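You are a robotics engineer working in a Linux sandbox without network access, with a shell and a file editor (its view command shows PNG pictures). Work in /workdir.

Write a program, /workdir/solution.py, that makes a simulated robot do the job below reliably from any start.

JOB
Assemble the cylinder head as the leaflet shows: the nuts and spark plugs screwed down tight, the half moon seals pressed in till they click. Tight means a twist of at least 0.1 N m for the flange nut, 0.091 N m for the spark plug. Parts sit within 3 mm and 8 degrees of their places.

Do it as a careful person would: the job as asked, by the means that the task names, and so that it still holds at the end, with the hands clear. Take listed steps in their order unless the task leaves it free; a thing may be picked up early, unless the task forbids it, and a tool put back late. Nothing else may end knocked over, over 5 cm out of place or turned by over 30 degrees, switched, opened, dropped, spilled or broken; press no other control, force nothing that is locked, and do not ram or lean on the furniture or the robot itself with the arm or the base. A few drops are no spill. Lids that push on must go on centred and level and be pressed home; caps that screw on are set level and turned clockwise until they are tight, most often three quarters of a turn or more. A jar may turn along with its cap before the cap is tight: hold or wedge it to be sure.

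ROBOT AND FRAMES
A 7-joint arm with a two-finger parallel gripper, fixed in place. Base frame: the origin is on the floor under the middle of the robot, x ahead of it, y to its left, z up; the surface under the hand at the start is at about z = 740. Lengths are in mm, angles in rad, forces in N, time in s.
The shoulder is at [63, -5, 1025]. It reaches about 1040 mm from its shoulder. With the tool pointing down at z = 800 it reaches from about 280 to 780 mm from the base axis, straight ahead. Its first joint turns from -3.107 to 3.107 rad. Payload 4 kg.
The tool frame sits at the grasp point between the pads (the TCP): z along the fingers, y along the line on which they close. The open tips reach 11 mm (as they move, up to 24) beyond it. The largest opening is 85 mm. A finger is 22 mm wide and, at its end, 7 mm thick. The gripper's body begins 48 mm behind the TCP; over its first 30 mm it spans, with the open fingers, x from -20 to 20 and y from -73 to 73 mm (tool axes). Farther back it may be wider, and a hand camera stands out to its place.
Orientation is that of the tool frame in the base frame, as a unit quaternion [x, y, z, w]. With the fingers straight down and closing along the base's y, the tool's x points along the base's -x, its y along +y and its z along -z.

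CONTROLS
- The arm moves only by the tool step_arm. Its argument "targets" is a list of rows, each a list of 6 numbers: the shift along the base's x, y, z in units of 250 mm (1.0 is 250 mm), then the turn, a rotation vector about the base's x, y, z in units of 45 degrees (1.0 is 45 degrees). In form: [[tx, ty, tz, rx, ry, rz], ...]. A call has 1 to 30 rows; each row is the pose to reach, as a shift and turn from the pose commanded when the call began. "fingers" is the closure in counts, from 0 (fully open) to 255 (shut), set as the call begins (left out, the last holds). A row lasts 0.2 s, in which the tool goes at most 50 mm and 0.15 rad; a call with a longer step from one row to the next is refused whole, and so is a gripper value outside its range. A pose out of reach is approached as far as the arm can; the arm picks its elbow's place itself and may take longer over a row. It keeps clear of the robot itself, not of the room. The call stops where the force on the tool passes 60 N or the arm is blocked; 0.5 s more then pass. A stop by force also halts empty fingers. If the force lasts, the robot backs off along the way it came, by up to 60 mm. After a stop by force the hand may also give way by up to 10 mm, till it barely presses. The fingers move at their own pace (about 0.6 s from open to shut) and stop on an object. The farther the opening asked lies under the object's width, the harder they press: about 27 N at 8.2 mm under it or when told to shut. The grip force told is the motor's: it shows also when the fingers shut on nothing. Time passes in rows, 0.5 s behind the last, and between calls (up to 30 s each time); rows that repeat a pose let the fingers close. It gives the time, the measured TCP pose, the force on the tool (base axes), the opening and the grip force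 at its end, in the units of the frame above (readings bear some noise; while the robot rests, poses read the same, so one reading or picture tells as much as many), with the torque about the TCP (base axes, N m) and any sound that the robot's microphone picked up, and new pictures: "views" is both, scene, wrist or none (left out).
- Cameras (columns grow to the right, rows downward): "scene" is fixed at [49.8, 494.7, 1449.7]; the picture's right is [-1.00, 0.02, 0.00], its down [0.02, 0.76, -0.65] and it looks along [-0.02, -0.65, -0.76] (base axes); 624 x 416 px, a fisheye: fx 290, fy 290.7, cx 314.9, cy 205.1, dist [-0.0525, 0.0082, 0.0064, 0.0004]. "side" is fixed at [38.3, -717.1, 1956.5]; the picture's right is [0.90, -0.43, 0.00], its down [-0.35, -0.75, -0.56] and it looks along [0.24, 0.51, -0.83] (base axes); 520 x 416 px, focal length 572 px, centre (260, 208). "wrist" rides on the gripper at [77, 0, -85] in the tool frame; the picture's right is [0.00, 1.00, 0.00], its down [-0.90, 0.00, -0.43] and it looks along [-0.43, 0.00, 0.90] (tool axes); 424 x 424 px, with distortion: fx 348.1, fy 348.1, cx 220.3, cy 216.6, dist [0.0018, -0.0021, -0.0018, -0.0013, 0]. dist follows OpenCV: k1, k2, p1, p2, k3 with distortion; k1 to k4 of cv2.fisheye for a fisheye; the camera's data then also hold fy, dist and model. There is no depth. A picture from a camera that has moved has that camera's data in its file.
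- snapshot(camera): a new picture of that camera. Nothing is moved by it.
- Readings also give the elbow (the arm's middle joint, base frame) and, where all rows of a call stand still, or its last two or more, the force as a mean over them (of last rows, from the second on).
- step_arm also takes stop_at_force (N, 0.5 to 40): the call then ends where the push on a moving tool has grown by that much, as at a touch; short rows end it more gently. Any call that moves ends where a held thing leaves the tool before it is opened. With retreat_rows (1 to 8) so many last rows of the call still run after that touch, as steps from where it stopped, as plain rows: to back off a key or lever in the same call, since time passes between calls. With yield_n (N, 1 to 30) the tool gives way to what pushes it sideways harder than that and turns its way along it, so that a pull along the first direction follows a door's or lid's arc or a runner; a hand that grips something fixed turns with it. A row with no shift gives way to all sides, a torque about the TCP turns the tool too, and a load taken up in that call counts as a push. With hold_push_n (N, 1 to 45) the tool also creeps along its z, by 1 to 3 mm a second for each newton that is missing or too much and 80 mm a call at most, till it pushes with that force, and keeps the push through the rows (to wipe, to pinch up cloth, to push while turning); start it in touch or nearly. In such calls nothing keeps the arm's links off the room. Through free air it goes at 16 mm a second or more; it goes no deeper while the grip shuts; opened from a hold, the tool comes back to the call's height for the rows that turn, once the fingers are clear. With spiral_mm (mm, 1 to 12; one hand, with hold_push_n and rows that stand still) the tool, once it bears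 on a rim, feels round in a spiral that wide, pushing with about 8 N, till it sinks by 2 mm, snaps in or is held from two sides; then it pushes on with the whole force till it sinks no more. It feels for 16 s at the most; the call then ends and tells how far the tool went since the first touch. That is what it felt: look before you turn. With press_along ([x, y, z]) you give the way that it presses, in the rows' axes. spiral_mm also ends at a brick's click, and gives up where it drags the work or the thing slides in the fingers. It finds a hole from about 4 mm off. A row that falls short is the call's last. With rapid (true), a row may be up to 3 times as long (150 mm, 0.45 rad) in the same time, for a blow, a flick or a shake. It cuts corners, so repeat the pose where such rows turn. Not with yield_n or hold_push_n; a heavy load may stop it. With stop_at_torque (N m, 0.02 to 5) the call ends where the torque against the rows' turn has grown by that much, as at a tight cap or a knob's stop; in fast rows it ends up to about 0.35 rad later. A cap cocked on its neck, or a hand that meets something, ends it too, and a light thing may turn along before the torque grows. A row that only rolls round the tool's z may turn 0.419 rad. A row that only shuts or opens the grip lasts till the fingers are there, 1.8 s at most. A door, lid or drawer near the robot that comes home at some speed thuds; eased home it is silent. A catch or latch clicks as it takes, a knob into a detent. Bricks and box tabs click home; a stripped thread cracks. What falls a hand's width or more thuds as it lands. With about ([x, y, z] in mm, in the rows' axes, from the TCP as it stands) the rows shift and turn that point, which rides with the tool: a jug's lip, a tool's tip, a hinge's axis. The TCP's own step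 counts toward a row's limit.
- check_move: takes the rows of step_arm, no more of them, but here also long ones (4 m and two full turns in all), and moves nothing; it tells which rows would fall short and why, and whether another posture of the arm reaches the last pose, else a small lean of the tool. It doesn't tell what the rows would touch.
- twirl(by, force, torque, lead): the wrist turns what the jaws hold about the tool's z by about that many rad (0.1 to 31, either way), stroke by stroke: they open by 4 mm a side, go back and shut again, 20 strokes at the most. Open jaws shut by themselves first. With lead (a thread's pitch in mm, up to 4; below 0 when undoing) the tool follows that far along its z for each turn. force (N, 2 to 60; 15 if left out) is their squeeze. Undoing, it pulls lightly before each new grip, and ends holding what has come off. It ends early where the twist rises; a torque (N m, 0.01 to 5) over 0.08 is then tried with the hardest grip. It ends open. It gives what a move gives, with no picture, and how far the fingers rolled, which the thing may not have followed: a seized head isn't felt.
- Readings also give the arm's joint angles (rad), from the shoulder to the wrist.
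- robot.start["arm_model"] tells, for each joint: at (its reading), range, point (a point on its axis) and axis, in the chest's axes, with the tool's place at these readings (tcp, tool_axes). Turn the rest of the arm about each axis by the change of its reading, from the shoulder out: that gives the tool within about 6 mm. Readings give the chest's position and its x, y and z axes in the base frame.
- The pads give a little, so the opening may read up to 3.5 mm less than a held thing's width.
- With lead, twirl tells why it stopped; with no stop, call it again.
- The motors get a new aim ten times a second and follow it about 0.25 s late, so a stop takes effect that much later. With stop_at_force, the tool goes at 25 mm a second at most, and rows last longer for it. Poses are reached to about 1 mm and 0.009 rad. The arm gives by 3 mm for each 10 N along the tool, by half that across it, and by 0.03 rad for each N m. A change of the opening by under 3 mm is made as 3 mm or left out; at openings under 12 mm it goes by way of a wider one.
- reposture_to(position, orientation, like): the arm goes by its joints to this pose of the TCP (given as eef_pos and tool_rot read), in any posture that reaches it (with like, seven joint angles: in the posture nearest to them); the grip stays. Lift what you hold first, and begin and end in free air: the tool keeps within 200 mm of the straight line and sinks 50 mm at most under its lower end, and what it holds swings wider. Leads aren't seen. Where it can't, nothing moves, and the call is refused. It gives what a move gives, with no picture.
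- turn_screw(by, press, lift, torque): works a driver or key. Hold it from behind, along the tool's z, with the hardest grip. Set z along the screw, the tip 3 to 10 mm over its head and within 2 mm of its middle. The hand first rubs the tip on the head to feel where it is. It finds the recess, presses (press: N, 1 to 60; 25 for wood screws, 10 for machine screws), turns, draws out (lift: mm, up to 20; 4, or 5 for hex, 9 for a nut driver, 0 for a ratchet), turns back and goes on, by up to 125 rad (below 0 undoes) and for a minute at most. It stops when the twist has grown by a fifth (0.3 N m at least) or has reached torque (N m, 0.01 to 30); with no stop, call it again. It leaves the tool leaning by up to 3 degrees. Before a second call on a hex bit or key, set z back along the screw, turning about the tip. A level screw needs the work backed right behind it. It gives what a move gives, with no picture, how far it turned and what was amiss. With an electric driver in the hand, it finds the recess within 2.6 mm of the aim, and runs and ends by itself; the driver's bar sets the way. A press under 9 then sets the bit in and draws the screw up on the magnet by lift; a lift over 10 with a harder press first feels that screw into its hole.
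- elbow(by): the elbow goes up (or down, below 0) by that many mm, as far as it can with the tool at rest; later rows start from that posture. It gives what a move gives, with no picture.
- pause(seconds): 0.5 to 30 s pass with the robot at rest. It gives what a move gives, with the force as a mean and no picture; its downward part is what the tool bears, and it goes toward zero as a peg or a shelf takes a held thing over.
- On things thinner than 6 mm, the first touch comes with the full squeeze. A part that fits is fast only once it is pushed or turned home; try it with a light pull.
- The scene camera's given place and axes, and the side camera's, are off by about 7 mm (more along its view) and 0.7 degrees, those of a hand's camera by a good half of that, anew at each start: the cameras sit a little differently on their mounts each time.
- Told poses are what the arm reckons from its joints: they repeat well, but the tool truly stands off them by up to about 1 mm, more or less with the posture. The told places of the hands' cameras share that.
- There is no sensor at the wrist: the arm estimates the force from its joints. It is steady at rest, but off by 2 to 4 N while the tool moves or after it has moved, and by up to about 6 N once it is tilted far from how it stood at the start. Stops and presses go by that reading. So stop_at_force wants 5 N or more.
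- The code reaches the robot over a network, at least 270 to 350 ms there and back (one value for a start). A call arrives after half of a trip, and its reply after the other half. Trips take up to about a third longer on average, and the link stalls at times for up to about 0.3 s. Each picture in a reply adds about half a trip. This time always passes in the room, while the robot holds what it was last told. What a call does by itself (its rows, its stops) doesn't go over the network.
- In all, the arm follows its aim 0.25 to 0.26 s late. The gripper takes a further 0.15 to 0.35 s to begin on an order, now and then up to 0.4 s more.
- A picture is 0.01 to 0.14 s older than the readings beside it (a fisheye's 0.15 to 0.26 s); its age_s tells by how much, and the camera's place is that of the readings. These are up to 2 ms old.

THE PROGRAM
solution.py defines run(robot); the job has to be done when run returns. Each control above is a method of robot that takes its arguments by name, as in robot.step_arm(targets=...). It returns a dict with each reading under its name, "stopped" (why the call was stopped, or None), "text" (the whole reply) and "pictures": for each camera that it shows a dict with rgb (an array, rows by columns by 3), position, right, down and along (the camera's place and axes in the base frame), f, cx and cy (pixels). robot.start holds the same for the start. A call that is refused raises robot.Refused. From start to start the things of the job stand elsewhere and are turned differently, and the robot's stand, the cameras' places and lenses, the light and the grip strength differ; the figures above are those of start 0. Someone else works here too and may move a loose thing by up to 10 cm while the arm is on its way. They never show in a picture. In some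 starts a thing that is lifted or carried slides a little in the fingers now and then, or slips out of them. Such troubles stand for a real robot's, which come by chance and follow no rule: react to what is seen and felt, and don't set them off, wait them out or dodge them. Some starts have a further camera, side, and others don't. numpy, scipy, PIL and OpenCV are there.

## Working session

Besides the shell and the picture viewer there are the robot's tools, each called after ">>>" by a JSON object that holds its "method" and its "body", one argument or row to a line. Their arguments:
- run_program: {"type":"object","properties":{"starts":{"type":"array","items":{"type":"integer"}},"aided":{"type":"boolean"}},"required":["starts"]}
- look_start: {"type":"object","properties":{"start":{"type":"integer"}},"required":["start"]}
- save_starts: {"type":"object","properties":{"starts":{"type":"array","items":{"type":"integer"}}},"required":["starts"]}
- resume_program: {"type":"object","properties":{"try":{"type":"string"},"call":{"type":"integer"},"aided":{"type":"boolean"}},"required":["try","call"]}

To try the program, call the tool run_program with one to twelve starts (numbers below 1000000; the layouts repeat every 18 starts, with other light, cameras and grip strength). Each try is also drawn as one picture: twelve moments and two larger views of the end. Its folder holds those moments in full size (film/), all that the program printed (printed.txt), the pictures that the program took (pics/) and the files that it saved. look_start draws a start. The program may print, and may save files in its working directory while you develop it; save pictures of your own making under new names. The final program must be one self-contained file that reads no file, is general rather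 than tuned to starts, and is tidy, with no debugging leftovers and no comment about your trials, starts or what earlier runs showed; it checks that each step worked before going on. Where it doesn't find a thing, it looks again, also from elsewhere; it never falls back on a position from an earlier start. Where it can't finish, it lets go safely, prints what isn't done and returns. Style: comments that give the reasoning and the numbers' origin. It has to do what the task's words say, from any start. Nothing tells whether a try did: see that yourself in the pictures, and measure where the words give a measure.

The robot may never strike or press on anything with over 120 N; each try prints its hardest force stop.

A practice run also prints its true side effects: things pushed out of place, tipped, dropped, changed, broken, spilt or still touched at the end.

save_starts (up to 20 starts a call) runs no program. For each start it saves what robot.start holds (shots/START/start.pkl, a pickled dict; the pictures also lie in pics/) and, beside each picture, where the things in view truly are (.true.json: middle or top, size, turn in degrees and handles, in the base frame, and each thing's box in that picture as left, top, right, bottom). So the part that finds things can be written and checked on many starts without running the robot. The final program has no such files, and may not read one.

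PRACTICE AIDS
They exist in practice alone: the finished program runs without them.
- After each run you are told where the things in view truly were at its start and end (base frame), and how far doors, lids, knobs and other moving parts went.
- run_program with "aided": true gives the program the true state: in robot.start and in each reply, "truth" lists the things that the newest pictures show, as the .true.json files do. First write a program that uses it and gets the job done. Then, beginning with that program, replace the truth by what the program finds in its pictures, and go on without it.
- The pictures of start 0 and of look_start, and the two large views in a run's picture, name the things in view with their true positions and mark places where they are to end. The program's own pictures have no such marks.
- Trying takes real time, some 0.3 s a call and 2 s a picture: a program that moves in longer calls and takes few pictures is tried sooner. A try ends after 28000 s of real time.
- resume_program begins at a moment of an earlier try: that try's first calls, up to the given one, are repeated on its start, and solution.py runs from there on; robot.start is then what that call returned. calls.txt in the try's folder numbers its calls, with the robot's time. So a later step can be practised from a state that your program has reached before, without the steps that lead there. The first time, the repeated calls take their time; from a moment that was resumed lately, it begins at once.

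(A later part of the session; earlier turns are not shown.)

```bash
cd /workdir && cat src/a_geom.py src/b_models.py
```

```text
"""Assembles the cylinder head: tappets, camshaft, bearing caps, flange nuts, half moon seals, spark plugs.

Everything is found with the hand camera, by fitting the edges of solid models to its pictures. A survey maps the
bench and calibrates the camera on the head. Then, for each part in the leaflet's order, the robot measures it from
close by, picks it (first standing it up elsewhere if it lies wrong), feels it into its seat, fastens it and looks
whether it is there. Whatever goes wrong, it looks afresh and goes on from what it sees.
"""
import collections
import functools
import itertools

import cv2
import numpy as np
from scipy.spatial import ConvexHull
from scipy.spatial.transform import Rotation, Slerp

# ---------------------------------------------------------------- geometry
# Lengths in mm, angles in rad. A pose is a 4 x 4 matrix in the base frame.

X, Y, Z = np.eye(3)
rad = np.radians
norm = np.linalg.norm
TABLE = 740.0                   # height of the bench, from the task


class Trouble(Exception):
    """A step did not work; the caller may look again and retry."""


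class Stuck(Exception):
    """There is nothing left to try."""


def unit(v):
    v = np.asarray(v, float)
    return v / (norm(v, axis=-1, keepdims=True) + 1e-12)


def wrap(a):
    return (a + np.pi) % (2 * np.pi) - np.pi


def rot(v):
    return Rotation.from_rotvec(v).as_matrix()


def rotvec(R):
    return Rotation.from_matrix(R[:3, :3]).as_rotvec()


def angle(a, b):
    return float(np.arccos(np.clip(unit(a) @ unit(b), -1, 1)))


def align(a, b):
    """The shortest turn that takes direction a to direction b."""
    return rot(unit(np.cross(a, b)) * angle(a, b))


def pose(p=(0, 0, 0), R=np.eye(3)):
    T = np.eye(4)
    T[:3, :3], T[:3, 3] = R, p
    return T


def turn(v):
    return pose(R=rot(v))


def inv(T):
    return pose(-T[:3, :3].T @ T[:3, 3], T[:3, :3].T)


def apply(T, P):
    return np.asarray(P, float) @ T[:3, :3].T + T[:3, 3]


def shifted(T, d):
    return pose(T[:3, 3] + d, T[:3, :3])


def backed(T, d):
    """A tool pose drawn back by d along its fingers."""
    return shifted(T, -d * T[:3, 2])


def nudged(T, x):
    """T shifted by x[:3] and turned by x[3:6], both in its own axes."""
    return T @ pose(x[:3], rot(x[3:6]))


def levelled(T, z):
    """T stood upright at the height z."""
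    return pose((*T[:2, 3], z), align(T[:3, 2], Z) @ T[:3, :3])


def heading(yaw, pitch=0.0, roll=0.0):
    """Tool axes with the fingers down and the hand camera looking towards yaw.

    pitch leans the fingers that way too (it lifts the camera), roll leans them sideways."""
    return rot(Z * yaw) @ rot(-Y * pitch) @ rot(X * roll) @ np.diag([-1.0, 1, -1])


def resampled(corners, step):
    """Points along a chain of corners, a step apart at the most."""
    return np.vstack([corners[0]] + [np.linspace(a, b, int(norm(b - a) / step) + 2)[1:]
                                     for a, b in zip(corners, corners[1:])])


def box(xs, ys, zs):
    return np.array(list(itertools.product(xs, ys, zs)), float)


def ring(centre, r, n, u=X, v=Y, start=0.0, end=2 * np.pi):
    t = np.linspace(start, end, n, endpoint=end - start < 6.28)[:, None]
    return np.asarray(centre, float) + r * (np.cos(t) * u + np.sin(t) * v)


def drum(a, b, r, n=12):
    """The corners of an n-sided cylinder from a to b."""
    R = align(Z, np.subtract(b, a))
    return np.vstack([ring(c, r, n, R[:, 0], R[:, 1]) for c in (a, b)])


class Body:
    """A solid made of convex pieces, each given by its corners."""

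    def __init__(self, pieces):
        self.pieces = pieces
        planes, points = [], []
        for corners in pieces:
            hull = ConvexHull(corners)
            faces = hull.equations
            planes.append(faces[np.unique(faces.round(3), axis=0, return_index=True)[1]])
            # Points along the creases stand for the piece when two bodies are tested for contact.
            for i, k in zip(*np.nonzero(hull.neighbors > np.arange(len(faces))[:, None])):
                if faces[i, :3] @ faces[hull.neighbors[i, k], :3] < 0.99:
                    a, b = corners[np.delete(hull.simplices[i], k)]
                    points.append(np.linspace(a, b, 2 + int(np.sqrt(norm(b - a)) * 0.7)))
        self.planes = np.vstack(planes)
        self.firsts = np.cumsum([0] + [len(p) for p in planes[:-1]])
        self.points = np.unique(np.vstack(points).round(2), axis=0)
        self.radius = norm(self.points, axis=1).max()

    def gap(self, P):
        """Distance from each point to the body (a lower bound; below 0 inside)."""
        return np.maximum.reduceat(self.planes[:, :3] @ P.T + self.planes[:, 3:], self.firsts).min(0)

    def lowest(self, T):
        """The height of the body's lowest point at the pose T."""
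        return (self.points @ T[2, :3]).min() + T[2, 3]

    def hides(self, P, eye, skin=0.4):
        """Whether the body, less its skin, lies between each point and the eye."""
        at_point = self.planes[:, :3] @ P.T + self.planes[:, 3:] + skin
        slope = self.planes[:, :3] @ (eye - P).T
        cross = -at_point / np.where(abs(slope) < 1e-9, 1e-9, slope)
        enter = np.maximum.reduceat(np.where(slope < 0, cross, 0), self.firsts)
        leave = np.minimum.reduceat(np.where(slope >= 0, cross, 1), self.firsts)
        return (np.maximum(enter, 0) < np.minimum(leave, 1)).any(0)


# ---------------------------------------------------------------- the things
# All sizes were measured with the hand camera. Edges are rows of a point and a direction.

def line(a, b, step=2.0):
    a, b = np.array(a, float), np.array(b, float)
    n = max(1, round(norm(b - a) / step))
    return np.c_[a + (b - a) * (np.arange(n)[:, None] + 0.5) / n, np.tile(unit(b - a), (n, 1))]


def chain(corners, step=2.0, closed=False):
    corners = list(corners) + list(corners[:1]) * closed
    return np.vstack([line(a, b, step) for a, b in zip(corners, corners[1:])])


def arc(centre, r, step=2.0, u=X, v=Y, start=0.0, end=2 * np.pi):
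    n = max(3, round(r * (end - start) / step))
    t = start + (end - start) * (np.arange(n)[:, None] + 0.5) / n
    return np.c_[centre + r * (np.cos(t) * u + np.sin(t) * v), np.cos(t) * v - np.sin(t) * u]


def frame(xs, ys, z, step):
    return chain(box(xs, ys, [z])[[0, 1, 3, 2]], step, closed=True)


def hexagon(flats, low, high, step):
    """The body and the edges of a hex whose flats face the y axis."""
    bottom, top = (ring(Z * z, flats / np.sqrt(3), 6) for z in (low, high))
    edges = [chain(top, step, True)] + [line(a, b, step) for a, b in zip(bottom, top)]
    return np.vstack([bottom, top]), np.vstack(edges)


class Shape:
    """A kind of thing: its body, its sharp edges, and its round stretches (a, b, r), whose outline moves with the eye.

    rests lists the ways it can lie, each as a tilt (rotation vector) and the turn after which it looks the same
    (both in degrees); spindle is the axis about which it is roundest and the number of turns about it that
    look unlike at a glance; colour is how it stands out from the wood."""

    def __init__(self, name, pieces, edges, rounds=(), step=2.0, rests=(), spindle=(Z, 1), colour="grey"):
        self.name, self.body, self.sharp, self.colour = name, Body(pieces), np.vstack(edges), colour
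        self.rests, self.spindle = [(rot(rad(tilt)), rad(period)) for tilt, period in rests], spindle
        self.axes = np.vstack([np.zeros((0, 7))] + [
            np.insert(line(a, b, step), 6, r, axis=1) for a, b, r in rounds])

    def edges(self, eye):
        """The edges that the shape does not itself hide from the eye (all in its own frame)."""
        centre, along, r = self.axes[:, :3], self.axes[:, 3:6], self.axes[:, 6:]
        side = unit(np.cross(along, eye - centre)) * r
        E = np.vstack([self.sharp, np.c_[centre + side, along], np.c_[centre - side, along]])
        return E[~self.body.hides(E[:, :3], eye)]


SIDES = (-1, 1)
# The head's frame lies on the bench below the middle of the camshaft, x along it, the plugs' shelf on -y.
RIM, FLOOR, SHELF, BOSS_TOP, STUD_TOP = 98.0, 73.0, 44.8, 65.3, 124.5
BORES = [(x, 0.0) for x in (-103.2, -46.8, 46.8, 103.2)]
TOWERS = [(-75.0, 0.0), (75.0, 0.0)]
STUDS = [(x, y) for x, _ in TOWERS for y in (-25.0, 25.0)]
NOTCHES = [(-151.0, 0.0), (151.0, 0.0)]
BOSSES = [(-60.0, -85.9), (60.0, -85.9)]


def head_shape():
    pieces = [box((-158, 158), (-103.5, 56.5), (0, SHELF)), box((-155, 155), (-52.6, 52.6), (0, FLOOR))]
    edges = [chain([(-158, -53, SHELF), (-158, -103.5, SHELF), (158, -103.5, SHELF), (158, -53, SHELF)], 7),
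             frame((-4, 4), (-31.7, 31.7), FLOOR, 4)]
    for s in SIDES:
        pieces += [box((-155, 155), (s * 46.2, s * 52.6), (FLOOR, RIM)),
                   box((s * 146.8, s * 155), (-52, 52), (FLOOR, RIM - 14.2)),
                   box((s * 66, s * 84), (-34, 34), (FLOOR, RIM - 10.3))]
        for x, y in ((155.1, 52.6), (146.8, 46.2)):
            edges += [chain([(-x, s * 14.2, RIM), (-x, s * y, RIM), (x, s * y, RIM), (x, s * 14.2, RIM)], 7),
                      arc((s * x, 0, RIM), 14.2, 5, Y, -Z, 0, np.pi)]
        edges += [arc((s * x, 0, RIM), 10.3, 5, Y, -Z, 0, np.pi) for x in (66, 84)]
        for k in SIDES:
            pieces += [box((s * 146.8, s * 155), (k * 14.2, k * 52), (FLOOR, RIM)),
                       box((s * 66, s * 84), (k * 10.3, k * 34), (FLOOR, RIM))]
            edges.append(frame((s * 66, s * 84), (k * 10.3, k * 34), RIM, 4.5))
    pieces += [drum((*p, RIM), (*p, STUD_TOP), 4, 6) for p in STUDS]
    pieces += [drum((*p, SHELF), (*p, BOSS_TOP), 14.1, 8) for p in BOSSES]
    edges += [arc((*p, FLOOR), 14.5, 3.5) for p in BORES] + [arc((*p, STUD_TOP), 3.6, 3) for p in STUDS]
    edges += [arc((*p, BOSS_TOP), r, 3.5) for p in BOSSES for r in (6.1, 14.1)]
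    return Shape("cylinder head", pieces, edges, [((*p, RIM), (*p, STUD_TOP), 3.8) for p in STUDS], 5)


# Each part's frame lies at the middle of its bounds, with z up as it is fitted.
def tappet_shape():
    rims = [(Z * s * z, r) for s in SIDES for z, r in ((12, 13.1), (11, 14))]       # both ends are chamfered alike
    return Shape("tappet", [drum(Z * -11.7, Z * 11.7, 14, 16)], [arc(*rim, 2.5) for rim in rims],
                 [(Z * -11, Z * 11, 14)], 5, rests=[(X * 0, 1), (X * 90, 180)])


def camshaft_shape():
    def lobe(x, nose):
        """A base circle of 13 mm and a nose of 5 mm, 14 mm apart; their tangents meet them at 0.96 rad."""
        return np.vstack([ring(X * x, 13, 12, nose, Z, 0.96, 2 * np.pi - 0.96),
                          ring(X * x + 14 * nose, 5, 5, nose, Z, -0.96, 0.96)])

    pieces, edges, rounds = [drum(X * -3, X * 3, 28.5), drum(X * -120, X * 120, 9.3, 8)], [], []
    for s in SIDES:
        edges += [arc(X * s * x, r, 4, Y, Z) for x, r in ((3, 27.5), (63, 10), (87, 10), (120, 9))]
        rounds += [(X * s * a, X * s * b, r)
                   for a, b, r in ((3, 41, 9), (53, 63, 9), (63, 87, 10), (87, 97, 9), (109, 120, 9))]
        for ends, nose in (((41, 53), Y * s), ((97, 109), -Y * s)):
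            faces = [lobe(s * x, nose) for x in ends]
            pieces.append(np.vstack(faces))
            edges += [chain(face, 4, True) for face in faces]
    return Shape("camshaft", pieces, edges, rounds, 4, spindle=(X, 1))


def cap_shape():
    pieces, edges = [box((-9, 9), (-11, 11), (1.3, 9))], [frame((-9, 9), (-34, 34), 9, 2.5)]
    for s in SIDES:
        pieces.append(box((-9, 9), (s * 10.3, s * 34), (-9, 9)))
        edges += [frame((-9, 9), (s * 10.3, s * 34), -9, 2.5), arc((s * 9, 0, -9), 10.3, 2, Y, Z, 0, np.pi)]
        edges += [arc((0, s * 25, k * 9), 4.5, 1.5) for k in SIDES]
        edges += [line((k * 9, s * 34, -9), (k * 9, s * 34, 9), 2.5) for k in SIDES]
    return Shape("bearing cap", pieces, edges, rests=[(X * 0, 180), (Y * 90, 360), (Y * 180, 180), (X * 11, 360)],
                 spindle=(Y, 16))


def nut_shape():
    hex_body, hex_edges = hexagon(13, -3.5, 5.5, 1.5)
    edges = [hex_edges, arc(Z * -5.5, 8.5, 1.5), arc(Z * -3.5, 8.5, 2.5)] + [arc(Z * s * 5.5, 4.2, 1) for s in SIDES]
    return Shape("flange nut", [hex_body, drum(Z * -5.5, Z * -3.5, 8.5)], edges, colour="brass",
                 rests=[(X * 0, 60), (X * 180, 60), (X * 100, 360), (X * 40, 360)])


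def seal_shape():
    def half(xs, r):
        return np.vstack([ring((x, 0, 8.7), r, 9, Y, -Z, 0, np.pi) for x in xs])

    pieces, edges = [half((-4.4, 4.4), 14.2)], []
    for s in SIDES:
        pieces.append(half((s * 4.4, s * 7.5), 17.4))
        outline = [(7.5, -17.4), (7.5, 17.4), (4.4, 17.4), (4.4, 14.2), (-4.4, 14.2), (-4.4, 17.4), (-7.5, 17.4)]
        edges += [chain([(s * x, s * y, 8.7) for x, y in outline], 1.5),
                  arc((s * 7.5, 0, 8.7), 17.4, 1.5, Y, -Z, 0, np.pi),
                  arc((s * 4.4, 0, 8.7), 17.4, 3, Y, -Z, 0, np.pi)]
    return Shape("half moon seal", pieces, edges, colour="black", spindle=(X, 18),
                 rests=[(X * 0, 180), (X * 180, 180), (Y * 90, 360), (X * 20, 360), (X * 40, 360), (X * 65, 360)])


def plug_shape():
    hex_body, hex_edges = hexagon(16, -16, -6, 2)
    rounds = [(Z * 27, Z * 34.5, 3), (Z * -6, Z * 25, 5.3), (Z * -34.5, Z * -21.5, 6)]
    pieces = [hex_body, drum(Z * -21.5, Z * -16, 8.3, 8)] + [drum(*r, 8) for r in rounds]
    edges = [hex_edges, arc(Z * 34.5, 3, 1.5), arc(Z * 27, 3, 1.5), arc(Z * -6, 5.3), arc(Z * -21.5, 8.3, 3),
             arc(Z * -34.5, 6, 3)]
    return Shape("spark plug", pieces, edges, rounds, rests=[(X * 0, 60), (X * 92, 360)])


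HEAD, TAPPET, CAMSHAFT, CAP = head_shape(), tappet_shape(), camshaft_shape(), cap_shape()
NUT, SEAL, PLUG = nut_shape(), seal_shape(), plug_shape()
# Bodies have no holes, so here a part may seem to reach into the head: in the bores and plug holes, round the studs.
SOCKETS = Body([drum((*p, FLOOR - 13), (*p, FLOOR + 1), 16.5) for p in BORES]
               + [drum((*p, BOSS_TOP - 14), (*p, BOSS_TOP + 1), 8) for p in BOSSES]
               + [drum((*p, RIM), (*p, STUD_TOP + 1), 5) for p in STUDS])

# The leaflet leans back from its front edge on a foot plate. The boards lie under the parts at the start:
# one with a block for the plugs and two cradles, one with two saddles for the camshaft.
LEAFLET = Shape("leaflet", [np.vstack([box((-210, 210), (-2, 191), (0, 4)), box((-210, 210), (147, 153), [266])])],
                [frame((-210, 210), (-1, 191), 3, 12),
                 chain([(-210, 0, 4), (-210, 148, 265), (210, 148, 265), (210, 0, 4)], 12)])
PLUG_BOARD = Shape("plugs' board", [box((-85, 85), (-140, 140), (0, 9)), box((-85, 85), (-140, -80), (0, 21))]
                   + [box((s * 31, s * 39), (76, 124), (0, 28)) for s in SIDES],
                   [frame((-85, 85), (-80, 140), 8, 8), frame((-85, 85), (-140, -80), 21, 8)])
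CAM_BOARD = Shape("camshaft's board", [box((-140, 140), (-150, 40), (0, 9))]
                  + [box((s * 69, s * 81), (-19, 19), (0, 41)) for s in SIDES],
                  [frame((-140, 140), (-149.5, 40), 8, 8)])

STROKE = 85.3                   # the jaws' largest opening


def tip_reach(width):
    """How far the finger tips stand beyond the TCP: 11 mm when open, up to 24 on their 57.5 mm links."""
    return np.sqrt(57.5 ** 2 - (37 - (STROKE - width) / 2) ** 2) - 33


@functools.lru_cache(maxsize=None)
def fingers(width):
    """The pads and their linkage in the tool frame, at an opening in whole mm."""
    tip, h = tip_reach(width), width / 2
    pieces = []
    for s in SIDES:
        pieces += [box((-11, 11), (s * h, s * (h + 7.5)), (tip - 38, tip)),
                   np.vstack([box((-8, 8), (s * (h + 7), s * (h + 9)), [tip - 17]),
                              box((-14, 14), (s * (h + 7), s * (h + 31)), [tip - 40])]),
                   np.vstack([box((-20, 20), (s * h, s * (h + 31)), [tip - 40]),
                              box((-20, 20), (0, s * max(h + 31, 64)), (-62, -95))])]
    return Body(pieces)


# The gripper's body, the hand camera, a box opposite it, the arm's own camera and its wrist.
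PALM = Body([box((-20, 20), (-42, 42), (-48, -78)), drum(Z * -76, Z * -145, 1) * [39, 44, 1],
             box((30, 103), (-23, 23), (-125, -76)), box((-53, -30), (-25, 25), (-130, -75)),
             box((30, 90), (-47, 47), (-175, -145)), drum(Z * -140, Z * -310, 48)])
```

```bash
cd /workdir && cat src/c_vision.py src/d_arm.py
```

```text
# ---------------------------------------------------------------- seeing

def told_pose(picture):
    u, _, v = np.linalg.svd(np.array([picture["right"], picture["down"], picture["along"]]).T)
    return pose(picture["position"], u @ v)


class Mount:
    """The hand camera: where it sits on the tool, as told and as calibrated, and how the bench looks to it."""

    def __init__(self, tool, picture):
        self.told = self.T = inv(tool) @ told_pose(picture)
        self.wood = None

    def learn_wood(self, views):
        """The wood is the warmer of the two big classes of pixels; the other is all that is grey."""
        tints = np.hstack([np.array(view.tints)[:, view.rgb[..., 0] > 60][:, ::7] for view in views])
        split = np.median(tints[0])
        for _ in range(20):
            split = (np.median(tints[0, tints[0] >= split]) + np.median(tints[0, tints[0] <= split])) / 2
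        self.wood = np.median(tints[:, tints[0] >= split], 1)


class View:
    """A picture from the hand camera."""

    def __init__(self, picture, tool, width, mount):
        self.rgb, self.mount, self.fingers = picture["rgb"], mount, fingers(min(85, round(width)))
        # The picture's axes are told with more digits than the tool's.
        self.tool = pose(tool[:3, 3], told_pose(picture)[:3, :3] @ mount.told[:3, :3].T)
        self.focal = np.array([picture["f"], picture.get("fy", picture["f"])])
        self.centre = np.array([picture["cx"], picture["cy"]])
        self.dist = np.array(picture.get("dist", np.zeros(5)), float)
        self.size = np.array(self.rgb.shape[1::-1])
        # In logarithms a contrast is the same in light and in shade; 25 counts keep the grain in the dark down.
        self.image = np.log(cv2.GaussianBlur(self.rgb.astype(np.float32), (0, 0), 0.6) + 25)

    @property
    def T(self):
        return self.tool @ self.mount.T

    def tints(self):
        """Warmth (red over blue), yellowness and brightness, as logarithms; the first two ignore shadows."""
        r, g, b = np.log(cv2.GaussianBlur(self.rgb.astype(np.float32), (0, 0), 0.8) + 6).transpose(2, 0, 1)
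        return r - b, 2 * g - r - b, g

    def colours(self):
        """From 0 to 1, how much each pixel is wood, and how much more grey, brass, red or black than the wood near it.

        Grey things are 0.3 to 0.6 less warm than the wood, brass is 0.3 to 0.7 yellower, rubber 0.7 and more darker.
        The floor can be as warm as the wood, but is far darker."""
        usual = self.mount.wood
        wood = ((abs(self.tints[0] - usual[0]) < 0.2) & (self.tints[2] > usual[2] - 0.7)).astype(np.float32)
        share = cv2.blur(wood, (91, 91)) + 0.01
        warm, yellow, bright = (tint - (cv2.blur(tint * wood, (91, 91)) + 0.01 * np.float32(level)) / share
                                for tint, level in zip(self.tints, usual))
        grey = np.clip(-warm / 0.2 - 0.5, 0, 1)
        return {"wood": wood, "grey": grey, "brass": np.clip(yellow / 0.2 - 0.5, 0, 1) * np.clip(warm / 0.2 + 1, 0, 1),
                "red": (warm > 0.3) & (yellow < -0.15),
                "black": np.clip(-bright / 0.4 - 1, 0, 1) * np.maximum(grey, np.clip(-bright / 0.4 - 3, 0, 1))}

    def edge_maps(self):
        """For 8 directions of the normal, how clear an edge each pixel has (0 to 255)."""
        gx, gy = (cv2.Sobel(self.image, -1, dx, 1 - dx, scale=1 / 8) for dx in (1, 0))
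        a, b = (gx * gx - gy * gy).sum(2), 2 * (gx * gy).sum(2)
        across = [np.maximum(a * np.cos(t) + b * np.sin(t), 0) for t in np.arange(8) * np.pi / 4]
        return np.stack([255 * g / (g + FAINT ** 2) for g in across], -1).astype(np.uint8)

    def silhouette(self, things):
        """The pixels that the things (body, pose) cover."""
        mask = np.zeros(self.rgb.shape[:2], np.uint8)
        for body, T in things:
            for corners in body.pieces:
                p = apply(inv(self.T) @ T, corners)
                p = p[p[:, 2] > 5]
                if len(p) > 2:
                    uv = np.clip(p[:, :2] / p[:, 2:] * self.focal + self.centre, -2e4, 2e4)
                    cv2.fillConvexPoly(mask, cv2.convexHull((uv * 8).astype(np.int32)), 1, shift=3)
        return mask

    def scale(self, p):
        """Pixels per mm at a point."""
        return self.focal[0] / max(apply(inv(self.T), p)[2], 30)

    def pixels(self, p):
        """Where points in the camera's own frame show."""
        x, y = np.moveaxis(np.clip(p[..., :2] / np.maximum(p[..., 2:], 1), -2, 2), -1, 0)
        k1, k2, p1, p2, k3 = self.dist
        r2 = x * x + y * y
        gain = 1 + r2 * (k1 + r2 * (k2 + r2 * k3))
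        return np.stack([x * gain + 2 * p1 * x * y + p2 * (r2 + 2 * x * x),
                         y * gain + 2 * p2 * x * y + p1 * (r2 + 2 * y * y)], -1) * self.focal + self.centre

    def project(self, P):
        return self.pixels(apply(inv(self.T), P))

    def ground(self, uv, z):
        """The point at height z that shows at each pixel."""
        K = np.array([[self.focal[0], 0, self.centre[0]], [0, self.focal[1], self.centre[1]], [0, 0, 1]])
        flat = cv2.undistortPoints(np.asarray(uv, float).reshape(-1, 1, 2), K, self.dist)[:, 0]
        rays = np.c_[flat, np.ones(len(flat))] @ self.T[:3, :3].T
        points = self.T[:3, 3] + rays * (z - self.T[2, 3]) / np.minimum(rays[:, 2:], -0.05)
        return points.reshape(*np.shape(uv)[:-1], 3)

    def shows(self, P, blockers=(), margin=4):
        """Whether each point lies in the picture, and not behind the fingers or a blocker (body, pose)."""
        uv = self.project(P)
        seen = (uv > margin).all(1) & (uv < self.size - 1 - margin).all(1)
        for body, T in [(self.fingers, self.tool), *blockers]:
            if seen.any():
                back = inv(T)
                seen[seen] = ~body.hides(apply(back, P[seen]), apply(back, self.T[:3, 3]),
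                                         -1.0 if body is self.fingers else 0.8)
        return seen

    def outline(self, shape, T, blockers=(), tweak=np.zeros(6)):
        """The visible edges of a shape at T: points in the camera's frame, their pixels, their normals there."""
        local = inv(nudged(self.T, tweak)) @ T
        E = shape.edges(inv(local)[:3, 3])
        E = E[self.shows(apply(T, E[:, :3]), blockers)]
        p = apply(local, E[:, :3])
        uv = self.pixels(p)
        along = (self.pixels(p + E[:, 3:] @ local[:3, :3].T * 0.1) - uv) * p[:, 2:] / self.focal * 10
        keep = norm(along, axis=1) > 0.25       # an edge seen end-on has no direction
        return p[keep], uv[keep], unit(along[keep]) @ [[0, 1], [-1, 0]]

    def edge_near(self, uv, normals, reach):
        """The offset along each normal to the likeliest edge within reach (px), and that edge's contrast."""
        s = np.arange(-reach - 1, reach + 1.01, 0.5)
        spots = (uv[:, None, None] + s[:, None, None] * normals[:, None, None]
                 + np.array([[-1], [0], [1]]) * (normals @ [[0, 1], [-1, 0]])[:, None, None])
        spots = spots.reshape(len(uv), -1, 2).astype(np.float32)
        profile = cv2.remap(self.image, spots, None, cv2.INTER_CUBIC, borderMode=cv2.BORDER_REPLICATE)
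        profile = profile.reshape(len(uv), len(s), 3, 3).mean(2)
        slope, s = norm(profile[:, 2:] - profile[:, :-2], axis=2), s[1:-1]
        peaks = (slope[:, 1:-1] >= slope[:, 2:]) & (slope[:, 1:-1] > slope[:, :-2])
        merit = peaks * np.sqrt(slope[:, 1:-1]) * np.exp(-(s[1:-1] / reach) ** 2)
        i, rows = merit.argmax(1) + 1, np.arange(len(uv))
        a, b, c = slope[rows, i - 1], slope[rows, i], slope[rows, i + 1]
        offset = s[i] + np.clip(0.25 * (a - c) / np.minimum(a - 2 * b + c, -1e-6), -0.5, 0.5)
        return offset, peaks.any(1) * b * b / (b * b + FAINT ** 2)


FAINT = 0.07                    # an edge of this slope (per px, in log colour) counts half; wood grain has less
VIEW_SPREAD = [0.25] * 3 + [0.0007] * 3     # how far the camera stands off the arm's reckoning from pose to pose
MOUNT_SPREAD = [4.0, 4.0, 7.0] + [0.008] * 3    # the task's figures for the told mount: more along its view
LYING = [5, 5, 3, 0.08, 0.08, 0.3]          # the doubts about a first guess: shift, then turn
TUMBLED = [8, 8, 8, 0.25, 0.25, 0.25]
LEVEL = [30, 30, 30, 0.002, 0.002, 0.5]
STANDING = [30, 30, 0.3, 0.0005, 0.0005, 0.5]


class Fit:
    """A shape's pose T, moved until its edges lie on the pictures' edges.

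    spread is the doubt about the given pose (shift, then turn, in the given axes); reach lists the search
    widths in px, round by round. With calibrate the camera's mount is solved for as well.
    match is the share of the visible edges that were found, seen their number."""

    def __init__(self, shape, T, views, spread, reach=(5, 3, 2, 2), blockers=(), axes=np.eye(3), calibrate=False):
        self.shape, self.T = shape, T
        mount = views[0].mount
        prior = np.concatenate([spread, MOUNT_SPREAD if calibrate else [1e-6] * 6, VIEW_SPREAD * len(views)]) ** -2.0
        x = np.zeros(len(prior))
        if calibrate:
            off = inv(mount.told) @ mount.T
            x[6:12] = *off[:3, 3], *rotvec(off)
        for width in reach:
            J, d, contrast = self.measure(views, x, width, blockers, axes)
            step = np.zeros(len(x))
            for _ in range(4):      # reweighting, so that foreign edges lose their say
                weight = contrast / (1 + ((d - J @ step) / max(width / 4, 0.45)) ** 2) / max(width / 4, 0.6) ** 2
                step = np.linalg.solve((J.T * weight) @ J + np.diag(prior), (J.T * weight) @ d - prior * x)
            x += step
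            self.T = pose(self.T[:3, 3] + axes @ step[:3], rot(axes @ step[3:6]) @ self.T[:3, :3])
            if calibrate:
                mount.T = nudged(mount.told, x[6:12])
        hits = contrast * np.exp(-((d - J @ step) / 0.9) ** 2)
        self.seen, self.match = len(hits), hits.sum() / max(len(hits), 1)

    def measure(self, views, x, width, blockers, axes):
        """Each edge point's offset from its edge in the picture, and how the unknowns move it."""
        rows = [np.zeros((0, len(x) + 2))]
        for i, view in enumerate(views):
            own = slice(12 + 6 * i, 18 + 6 * i)
            p, uv, normals = view.outline(self.shape, self.T, blockers, x[own])
            if len(p):
                g = normals * view.focal / p[:, 2:]
                g = np.c_[g, -(g * p[:, :2]).sum(1) / p[:, 2]]
                lever = p - apply(inv(view.T), self.T[:3, 3])
                R = view.T[:3, :3].T @ axes
                J = np.zeros((len(p), len(x)))
                J[:, :6] = np.c_[g @ R, np.cross(lever, g) @ R]
                J[:, 6:12] = J[:, own] = -np.c_[g, np.cross(p, g)]
                rows.append(np.column_stack([J, *view.edge_near(uv, normals, width)]))
        rows = np.vstack(rows)
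        return rows[:, :-2], rows[:, -2], rows[:, -1]


def grow(mask, px):
    n = 2 * int(round(px)) + 1
    return cv2.dilate(mask, cv2.getStructuringElement(cv2.MORPH_ELLIPSE, (n, n)))


def search(shape, views, turns, spots, slack, blockers=(), resting=True):
    """For each turn of a shape, the spot at which most of its edges lie within slack mm of the pictures' edges.

    The spots are for its lowest point if it is resting, else for its middle. Returns (score, pose) for each turn."""
    middle = spots.mean(0)
    maps = [cv2.GaussianBlur(grow(view.edge_maps, 0.6 * slack * view.scale(middle)), (0, 0),
                             0.5 * slack * view.scale(middle)) for view in views]
    results = []
    for R in turns:
        lift = -Z * (shape.body.points @ R[2]).min() * resting
        total, count = np.zeros(len(spots)), 0
        for view, edges in zip(views, maps):
            _, uv, normals = view.outline(shape, pose(middle + lift, R), blockers)
            shifts = view.project(spots + lift) - view.project(middle + lift)
            u, v = (np.clip((uv[:, None, i] + shifts[:, i] + 0.5).astype(int), 0, view.size[i] - 1) for i in (0, 1))
            bins = np.round(np.arctan2(normals[:, 1], normals[:, 0]) * 8 / np.pi).astype(int) % 8
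            total += edges[v, u, bins[:, None]].sum(0)
            count += len(uv)
        results.append((total.max() / 255 / (count + 10), pose(spots[total.argmax()] + lift, R)))
    return results




# ---------------------------------------------------------------- the arm

# Link lengths as robot.start["arm_model"] gives them.
UPPER_ARM, FOREARM, HAND = 420.8, 314.4, 309.5
SHOULDER = np.array([60.0, 0, 1025])
REACH = (252.0, 724.0)          # shoulder to wrist; the elbow's ends give 243 and 735


def posture(T):
    """Joint angles that put the tool at T with the elbow up; None if it is out of reach."""
    z = T[:3, 2]
    v = T[:3, 3] - HAND * z - SHOULDER
    d = norm(v)
    if not REACH[0] - 2 < d < REACH[1] + 2 or np.hypot(*v[:2]) < 150:
        return None
    azimuth = np.arctan2(v[1], v[0])
    out = np.array([np.cos(azimuth), np.sin(azimuth), 0])
    left = np.array([-out[1], out[0], 0])
    elbow = np.arccos((d * d - UPPER_ARM ** 2 - FOREARM ** 2) / (2 * UPPER_ARM * FOREARM))
    rise = np.arcsin(v[2] / d) + np.arccos((UPPER_ARM ** 2 + d * d - FOREARM ** 2) / (2 * UPPER_ARM * d))
    fore = out * np.cos(rise - elbow) + Z * np.sin(rise - elbow)
    hinge, bend = unit(np.cross(fore, z)), angle(fore, z)
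    twist = np.arctan2(-np.cross(left, hinge) @ fore, left @ hinge)
    spin = np.arctan2(np.cross(hinge, T[:3, 1]) @ z, -hinge @ T[:3, 1])
    return np.array([azimuth, np.pi / 2 - rise, 0, elbow, twist, bend, spin])


def strain(T):
    """How awkward a tool pose is for the arm: 0 is easy, inf is not to be used."""
    q = posture(T)
    # The joints end at 3.05 (5th, 7th) and 2.04 (6th); the wrist is singular where the 6th is 0.
    if q is None or abs(q[4]) > 1.75 or not 0.22 < q[5] < 1.93 or abs(q[6]) > 2.95:
        return np.inf
    return (0.3 * q[4] ** 2 + 0.05 * q[6] ** 2 + 8 * max(0, abs(q[6]) - 2.2) ** 2
            + 3 * max(0, 0.45 - q[5]) + 3 * max(0, q[5] - 1.75))


def to_polar(T):
    """A tool pose as the wrist's azimuth and radius, the TCP's height, the lean and the spin."""
    wrist = T[:3, 3] - HAND * T[:3, 2] - SHOULDER
    azimuth = np.arctan2(wrist[1], wrist[0])
    R = rot(-Z * azimuth) @ T[:3, :3]
    lean = align(-Z, R[:, 2])
    x = lean.T @ R[:, 0]
    return np.array([azimuth, np.hypot(*wrist[:2]), T[2, 3], *rotvec(lean)[:2], np.arctan2(x[1], x[0])])


def from_polar(c):
    """The inverse of to_polar; the wrist is drawn in or out as far as the arm's reach asks."""
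    R = rot(Z * c[0]) @ rot([c[3], c[4], 0]) @ heading(c[5] + np.pi)
    height = c[2] - HAND * R[2, 2] - SHOULDER[2]
    r = np.clip(c[1], *np.sqrt(np.maximum(np.square(REACH) - height ** 2, 0)))
    return pose(SHOULDER + [r * np.cos(c[0]), r * np.sin(c[0]), height] + HAND * R[:, 2], R)


def line_path(A, B, step=45.0, twist=0.14):
    """Poses along the straight line from A to B, within the limits of a row (50 mm, 0.15 rad)."""
    d, w = B[:3, 3] - A[:3, 3], rotvec(B[:3, :3] @ A[:3, :3].T)
    n = max(1, int(np.ceil(max(norm(d) / step, norm(w) / twist))))
    return [pose(A[:3, 3] + d * k / n, rot(w * k / n) @ A[:3, :3]) for k in range(1, n + 1)]


def polar_path(a, b, step):
    """Poses from a to b (polar), so that the way stays in reach and the last joint in range.

    The wrist takes the chord, which keeps a carried part over the bench, but stays 230 mm off the shoulder."""
    def between(t):
        c, swing = a + (b - a) * t, np.clip(abs(b[0] - a[0]), 0.01, 3.0)
        chord = np.sin(swing) / (np.sin((1 - t) * swing) / a[1] + np.sin(t * swing) / b[1])
        c[1] = max(chord, min(a[1], b[1], 230))
        return from_polar(c)

    times = np.linspace(0, 1, 25 + int(20 * abs(b[0] - a[0])))
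    fine = [between(t) for t in times]
    rows = np.cumsum([0] + [max(norm(Q[:3, 3] - P[:3, 3]) / step, norm(rotvec(Q @ inv(P))) / 0.135)
                            for P, Q in zip(fine, fine[1:])])
    marks = np.linspace(0, rows[-1], int(rows[-1]) + 2)[1:]
    return [between(t) for t in np.interp(marks, rows, times)]


def counts(width):
    """The closure to ask for an opening; the jaws are linear."""
    return int(np.clip(round(255 * (1 - width / STROKE)), 0, 255))


class Arm:
    """The robot's controls in terms of poses. Moves start from the measured pose, so nothing drifts."""

    def __init__(self, robot):
        self.robot, self.heard = robot, ""
        self.note(robot.start)

    def note(self, reply):
        self.reply = reply
        self.T = pose(reply["eef_pos"], Rotation.from_quat(reply["tool_rot"]).as_matrix())
        self.width = reply["grip_width"]
        self.stopped = reply.get("stopped") or ""
        self.heard += str(reply.get("heard") or "")
        self.joints = np.array(reply["joint angles"], float)
        return reply

    def rows(self, path):
        return [[float(x) for x in (*(P[:3, 3] - self.T[:3, 3]) / 250,
                                    *rotvec(P[:3, :3] @ self.T[:3, :3].T) / (np.pi / 4))] for P in path]

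    def follow(self, path, rest=0, views=None, **options):
        """Runs through the poses, in as few calls as may be. False if the arm stopped or fell short."""
        path = [path[0]] + [P for A, B in zip(path, path[1:]) for P in line_path(A, B, 48, 0.147)] + [path[-1]] * rest
        while path:
            path[:1] = line_path(self.T, path[0], 48, 0.147)
            part = list(itertools.takewhile(
                lambda P: norm(rotvec(P[:3, :3] @ self.T[:3, :3].T)) < 2.9, path[:30]))
            path = path[len(part):]
            if views and not path:
                options["views"] = views
            self.note(self.robot.step_arm(targets=self.rows(part), **options))
            if self.stopped or "out of reach" in self.reply["text"]:
                return False
        return True

    def stand(self, rows, **options):
        """Rows that stand still, while the jaws or a press do their work."""
        self.note(self.robot.step_arm(targets=[[0.0] * 6] * rows, **options))

    def rise(self, z):
        self.follow(self.legs(self.T, z, 30)[0] or [self.T])

    def legs(self, T, over, step):
        """The way to T as three paths: up to the height over, across, and down."""
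        a, b, q = to_polar(self.T), to_polar(T), posture(T)
        a[5] = self.joints[6] + wrap(a[5] - self.joints[6])
        if q is not None:
            b[5] = q[6] + wrap(b[5] - q[6])
        up, down = a.copy(), b.copy()
        up[2], down[2] = max(a[2], over), max(b[2], over)
        return [polar_path(c, d, step) if norm(c - d) > 0.5 or c is up else []
                for c, d in ((a, up), (up, down), (down, b))]
```

```bash
cd /workdir && sed -n 1,270p src/e_scene.py
```

```text
# ---------------------------------------------------------------- the bench

class Thing:
    """A shape at a pose; merit (0 to 1) tells how well the pictures bore it out."""

    def __init__(self, shape, T, merit=1.0):
        self.shape, self.T, self.merit = shape, T, merit
        self.checked = False        # whether it has been looked at from close by

    @property
    def at(self):
        return self.T[:3, 3]

    @property
    def solid(self):
        return self.shape.body, self.T


def solids(things):
    return [thing.solid for thing in things]


def overlap(thing, others):
    """How deep a thing reaches into any of the others."""
    depth = 0
    for other in others:
        if norm(other.at - thing.at) < other.shape.body.radius + thing.shape.body.radius:
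            for a, b in ((thing, other), (other, thing)):
                P = b.shape.body.points
                P = apply(b.T, np.vstack([P, P / 2]) if b.shape in FILL else P)     # a small part's inside too
                if other.shape is HEAD:
                    P = P[SOCKETS.gap(apply(inv(other.T), P)) > 0]
                depth = max(depth, -a.shape.body.gap(apply(inv(a.T), P)).min(initial=0))
    return depth


def grid(centre, radius, step, heights):
    """Spots within a radius round the centre, at each height."""
    t = np.arange(-(radius // step), radius // step + 1) * step
    return np.array([(centre[0] + x, centre[1] + y, z) for x in t for y in t for z in heights
                     if np.hypot(x, y) <= radius])


def best_views(views, p, count, blockers=()):
    """The nearest views that show the point."""
    seeing = [view for view in views if view.shows(np.array([p]), blockers, 8)[0]]
    return sorted(seeing, key=lambda view: norm(view.T[:3, 3] - p))[:count]


class Plan:
    """The survey's pictures as one map of the bench from above, in cells of 4 mm."""

    CELL, CORNER, SIZE = 4.0, np.array([-500.0, -1100.0]), (400, 550)

    def __init__(self, views):
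        self.views = views
        self.cells = np.moveaxis(np.indices(self.SIZE), 0, -1) * self.CELL + self.CORNER
        wood = cv2.morphologyEx((self.layer("wood", TABLE) > 0.7).astype(np.uint8), cv2.MORPH_OPEN, np.ones((3, 3)))
        _, labels, stats, _ = cv2.connectedComponentsWithStats(wood)
        big = 1 + np.flatnonzero(stats[1:, cv2.CC_STAT_AREA] >= 0.2 * stats[1:, cv2.CC_STAT_AREA].max(initial=0))
        if not len(big):
            raise Trouble("the bench is not in sight")
        self.edges = ConvexHull(self.cells[np.isin(labels, big)]).equations      # a bench top is convex

    def bare(self):
        """The share of bare wood in the 100 mm round each cell."""
        return cv2.blur(np.nan_to_num(self.layer("wood", TABLE)), (25, 25))

    def layer(self, colour, z, views=None, ground=None):
        """The share of the views in which each cell, taken at height z, has the colour (nan where none shows it).
        ground gives the pixels of a view that count; else all do that the fingers leave free."""
        total, count = np.zeros(self.SIZE), np.zeros(self.SIZE)
        for view in views or self.views:
            uv = view.project(np.dstack([self.cells, np.full(self.SIZE, z)])).astype(np.float32)
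            free = ground(view) if ground else grow(view.silhouette([(view.fingers, view.tool)]), 8) == 0
            free = cv2.remap(free.astype(np.uint8), uv, None, cv2.INTER_NEAREST)
            total += free * cv2.remap(view.colours[colour], uv, None, cv2.INTER_LINEAR)
            count += free
        return total / np.where(count, count, np.nan)

    def inside(self, P):
        """How far each point lies within the bench's edge."""
        return -functools.reduce(np.maximum, (P[..., 0] * a + P[..., 1] * b + c for a, b, c in self.edges))

    @functools.lru_cache(maxsize=4)
    def inside_picture(self, view):
        """The same for the ground at each pixel of a picture."""
        pixels = np.moveaxis(np.indices(view.rgb.shape[:2])[::-1, ::4, ::4], 0, -1) + 1.5
        return cv2.resize(self.inside(view.ground(pixels, TABLE)).astype(np.float32), tuple(view.size))

    def rectangles(self, length, width, z, count, views=None, ground=None):
        """The poses of the grey patches on the bench, taken at height z, that are most like such a rectangle."""
        grey = np.nan_to_num(self.layer("grey", z, views, ground) - 0.5) * (self.inside(self.cells) > 0)
        yaws = np.arange(36) * np.pi / 36
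        n = int((np.hypot(length, width) / 2 + 30) / self.CELL)
        x, y = (np.indices((2 * n + 1,) * 2) - n) * self.CELL
        scores = np.zeros((len(yaws), *self.SIZE), np.float32)
        for score, yaw in zip(scores, yaws):
            out = np.maximum(abs(x * np.cos(yaw) + y * np.sin(yaw)) - length / 2,
                             abs(y * np.cos(yaw) - x * np.sin(yaw)) - width / 2)
            core, halo = out < 0, (out > 5) & (out < 30)
            kernel = core / core.sum() - 0.5 * halo / halo.sum()
            score[:] = cv2.filter2D(grey, -1, kernel, borderType=cv2.BORDER_CONSTANT)
        best = scores.max(0)
        for _ in range(count):
            cell = np.unravel_index(best.argmax(), self.SIZE)
            yield pose((*self.cells[cell], TABLE), rot(Z * yaws[scores[:, cell[0], cell[1]].argmax()]))
            best[norm(self.cells - self.cells[cell], axis=2) < 70] = -1


def locate(shape, views, guesses, radius, swing, slack, spread=STANDING, blockers=()):
    """The best fit of a big thing near any of the guessed poses, within a radius and a swing either way."""
    fits = []
    for T in guesses:
        near = [view for view in views if view.shows(apply(T, shape.sharp[::5, :3]), blockers).mean() > 0.15]
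        if near:
            step = 2 * slack / shape.body.radius
            turns = [rot(Z * yaw) @ T[:3, :3] for yaw in np.arange(-(swing // step), swing // step + 1) * step]
            spots = grid(T[:3, 3], radius, 1.5 * slack, [apply(T, shape.body.points)[:, 2].min()])
            _, T = max(search(shape, near, turns, spots, slack, blockers), key=lambda found: found[0])
            fits.append(Fit(shape, T, near, spread, (8, 6, 4, 3, 2, 2), blockers))
    return max(fits, key=lambda fit: fit.match * min(fit.seen, 100), default=None)


HALF_TURN = turn(Z * np.pi)


def find_head(plan):
    """The best fit of the head, if any. From above it is a grey patch whose middle lies 23.5 mm off the camshaft."""
    guesses = [T @ side @ pose(Y * 23.5) for T in plan.rectangles(316, 150, TABLE + 70, 3)
               for side in (np.eye(4), HALF_TURN)]
    return locate(HEAD, plan.views, guesses, 30, 0.15, 4)


def calibrate(head, views):
    """Solves for the camera's mount, till the pictures agree on the head's pose, and returns that.

    The head has parallel edges 6 to 8 mm apart, to which a joint fit can lock on wrongly. So it is first sought
    in each picture alone: seen from different sides, a camera off its place puts it in different places."""
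    mount = views[0].mount
    for solved in range(4):
        alone = [locate(HEAD, [view], [levelled(head, TABLE)], 24, 0.03, 2) for view in views]
        if not all(alone):
            break
        places = np.array([fit.T[:2, 3] for fit in alone])
        if solved and np.ptp(places, axis=0).max() < 1.5 and np.mean([fit.match for fit in alone]) > 0.4:
            return head
        effects = np.vstack([np.c_[np.eye(2), -view.T[:2, :2]] for view in views])
        place, offset = np.linalg.lstsq(effects, places.ravel(), rcond=None)[0].reshape(2, 2)
        mount.T, head = mount.T @ pose((*offset, 0)), pose((*place, TABLE), head[:3, :3])
        for reach in [(10, 6, 4, 2)] * 2 + [(3, 2, 2)]:
            head = Fit(HEAD, levelled(head, TABLE), views, STANDING, reach, calibrate=True).T
    mount.T = mount.told
    raise Trouble("the pictures don't agree on where the cylinder head is")


SMALL = {"grey": (TAPPET, CAP, PLUG, SEAL), "brass": (NUT,)}    # the parts that a blob of each colour may be
FILL = {TAPPET: 0.5, CAP: 0.5, PLUG: 0.3, SEAL: 0.8, NUT: 0.6}  # metal mirrors the wood, except where it faces up
BOARDS = (PLUG_BOARD, CAM_BOARD)
# A part's merit is the share of its edges that were found, times how well its colour matched.
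CLEAR = 0.45                    # a part in plain view reaches this
SURE = 0.28                     # the least at which a part counts as seen
CREDIBLE = 0.2                  # the least that is worth a close look before the whole bench is searched


def in_the_way(blockers, views, centre, radius):
    """Those blockers that hide anything near the centre in one of the views."""
    P = centre + box(*[(-radius, 0, radius)] * 2, (0, radius))
    return [(body, T) for body, T in blockers
            if any(body.hides(apply(inv(T), P), apply(inv(T), view.T[:3, 3])).any() for view in views)]


class Scene:
    """What is known to be on the bench."""

    def __init__(self, plan, head):
        self.plan, self.head = plan, head
        self.furniture, self.loose = [], []
        self.fitted = []            # (shape, pose in the head's frame)
        self.losses = []            # places where parts have gone astray
        self.refuted = []           # places where a close look found nothing to take

    def assembly(self):
        return [self.head] + [Thing(shape, self.head.T @ T) for shape, T in self.fitted]

    def things(self, but=()):
        return [thing for thing in self.assembly() + self.furniture + self.loose if thing not in but]

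    def find_leaflet(self):
        """Adds the leaflet, which stands facing the head. True if it is seen."""
        guesses = [T if (T[:3, 3] - self.head.at) @ T[:3, 1] > 0 else T @ HALF_TURN
                   for T in self.plan.rectangles(420, 190, TABLE + 3, 3, ground=self.open_ground)]
        fits = [locate(LEAFLET, self.plan.views, [T @ pose(Y * -95)], 70, 0.2, 4, blockers=solids(self.things()))
                for T in guesses]
        found = [Thing(LEAFLET, fit.T, fit.match * min(1, fit.seen / 40)) for fit in fits if fit]
        found = [thing for thing in found if thing.merit > CLEAR and overlap(thing, [self.head]) < 10]
        self.furniture += sorted(found, key=lambda thing: thing.merit)[-1:]
        return bool(found)

    def take_stock(self, views):
        """Finds the parts and their boards."""
        self.find_camshaft(self.plan.views)
        self.scan(views)
        self.find_boards(views)

    def find_camshaft(self, views):
        """Adds the camshaft, a long grey patch. It is sought level at the height of its saddles, then at any slant,
        and on top of the head if that is where it was lost."""
        def ground(view):       # the floor beyond the bench is grey too
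            return self.open_ground(view) & (self.plan.inside_picture(view) > 9)

        guesses = [shifted(T, Z * 41) for T in self.plan.rectangles(240, 22, TABLE + 43, 3, views, ground)]
        fit = locate(CAMSHAFT, views, guesses, 20, 0.1, 2, LEVEL, solids(self.things()))
        found = [Thing(CAMSHAFT, fit.T, fit.match * min(1, fit.seen / 180))] if fit else []
        if not fit or found[0].merit < CLEAR:
            spots = [T[:3, 3] for T in guesses]
            spots += [np.array([*p[:2], TABLE + RIM + 10]) for p in self.losses[-1:] if self.head_gap(p) < 30]
            found += [self.puzzle_out(CAMSHAFT, best_views(views, p, 3), p) for p in spots if best_views(views, p, 1)]
        best = max(found, key=lambda thing: thing.merit, default=None)
        if best and best.merit > CLEAR and self.enter(best):
            self.find_boards(views)
            return best
        return None

    def find_boards(self, views):
        """Adds the boards that are not known yet, by the parts in their holders, which lie along a board's x.
        The camshaft is at its board's origin, 41 mm up; the plugs stand 70 mm apart, 110 mm from theirs."""
        shafts = [thing for thing in self.loose if thing.shape is CAMSHAFT and abs(thing.at[2] - TABLE - 41) < 6]
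        plugs = [thing for thing in self.loose if thing.shape is PLUG and thing.T[2, 2] > 0.9]
        clues = [(CAM_BOARD, shaft.at, shaft.T[:3, 0], 0) for shaft in shafts]
        clues += [(PLUG_BOARD, (a.at + b.at) / 2, a.at - b.at, 110) for a, b in itertools.combinations(plugs, 2)
                  if abs(norm(a.at - b.at) - 70) < 10]
        for shape, at, along, offset in clues:
            if all(thing.shape is not shape for thing in self.furniture):
                T = pose((*at[:2], TABLE), rot(Z * np.arctan2(along[1], along[0])))
                guesses = [T @ side @ pose(Y * offset) for side in (np.eye(4), HALF_TURN)]
                fit = locate(shape, views, guesses, 6, 0.04, 1.5, blockers=solids(self.things()))
                if fit and fit.seen > 40:
                    self.furniture.append(Thing(shape, fit.T, fit.match))

    def supports(self, at, radius):
        """The heights on which a part within a radius of this point may lie: the bench, or a board (9 mm)."""
        depths = []
        for board in self.furniture:
            if board.shape in BOARDS:
                slab, p = board.shape.body.pieces[0][:, :2], apply(inv(board.T), at)[:2]
                depths.append(min(*(p - slab.min(0)), *(slab.max(0) - p)))
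        depth = max(depths, default=-np.inf)
        return [TABLE] * int(depth < radius) + [TABLE + 9] * int(depth > -radius or len(depths) < 2)

    def open_ground(self, view, but=()):
        """The pixels that neither the fingers nor a known thing cover."""
        known = [thing for thing in self.things(but) if thing.shape not in BOARDS]
        return (grow(view.silhouette(solids(known)), 4) | grow(view.silhouette([(view.fingers, view.tool)]), 6)) == 0

    def blobs(self, view):
        """The patches in a picture that could be a part and that no known thing explains: (size, colour, pixel)."""
        free, inside = self.open_ground(view), self.plan.inside_picture(view)
        square = np.ones((3, 3), np.uint8)
        # The floor is grey too, so grey only counts well within the bench's edge.
        masks = {colour: cv2.morphologyEx(cv2.morphologyEx(
            ((view.colours[colour] > 0.5) & free & (inside > margin)).astype(np.uint8),
            cv2.MORPH_CLOSE, square), cv2.MORPH_OPEN, square) for colour, margin in (("grey", 9), ("brass", -15))}
        # What joins on to something long or red, or runs out of the picture, is not one of the parts.
        red = view.colours["red"] & free
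        _, groups, spans, _ = cv2.connectedComponentsWithStats(grow(masks["grey"] | masks["brass"] | red, 2))
        for colour, mask in masks.items():
            _, labels, stats, centres = cv2.connectedComponentsWithStats(mask)
            for i in range(1, len(stats)):
```

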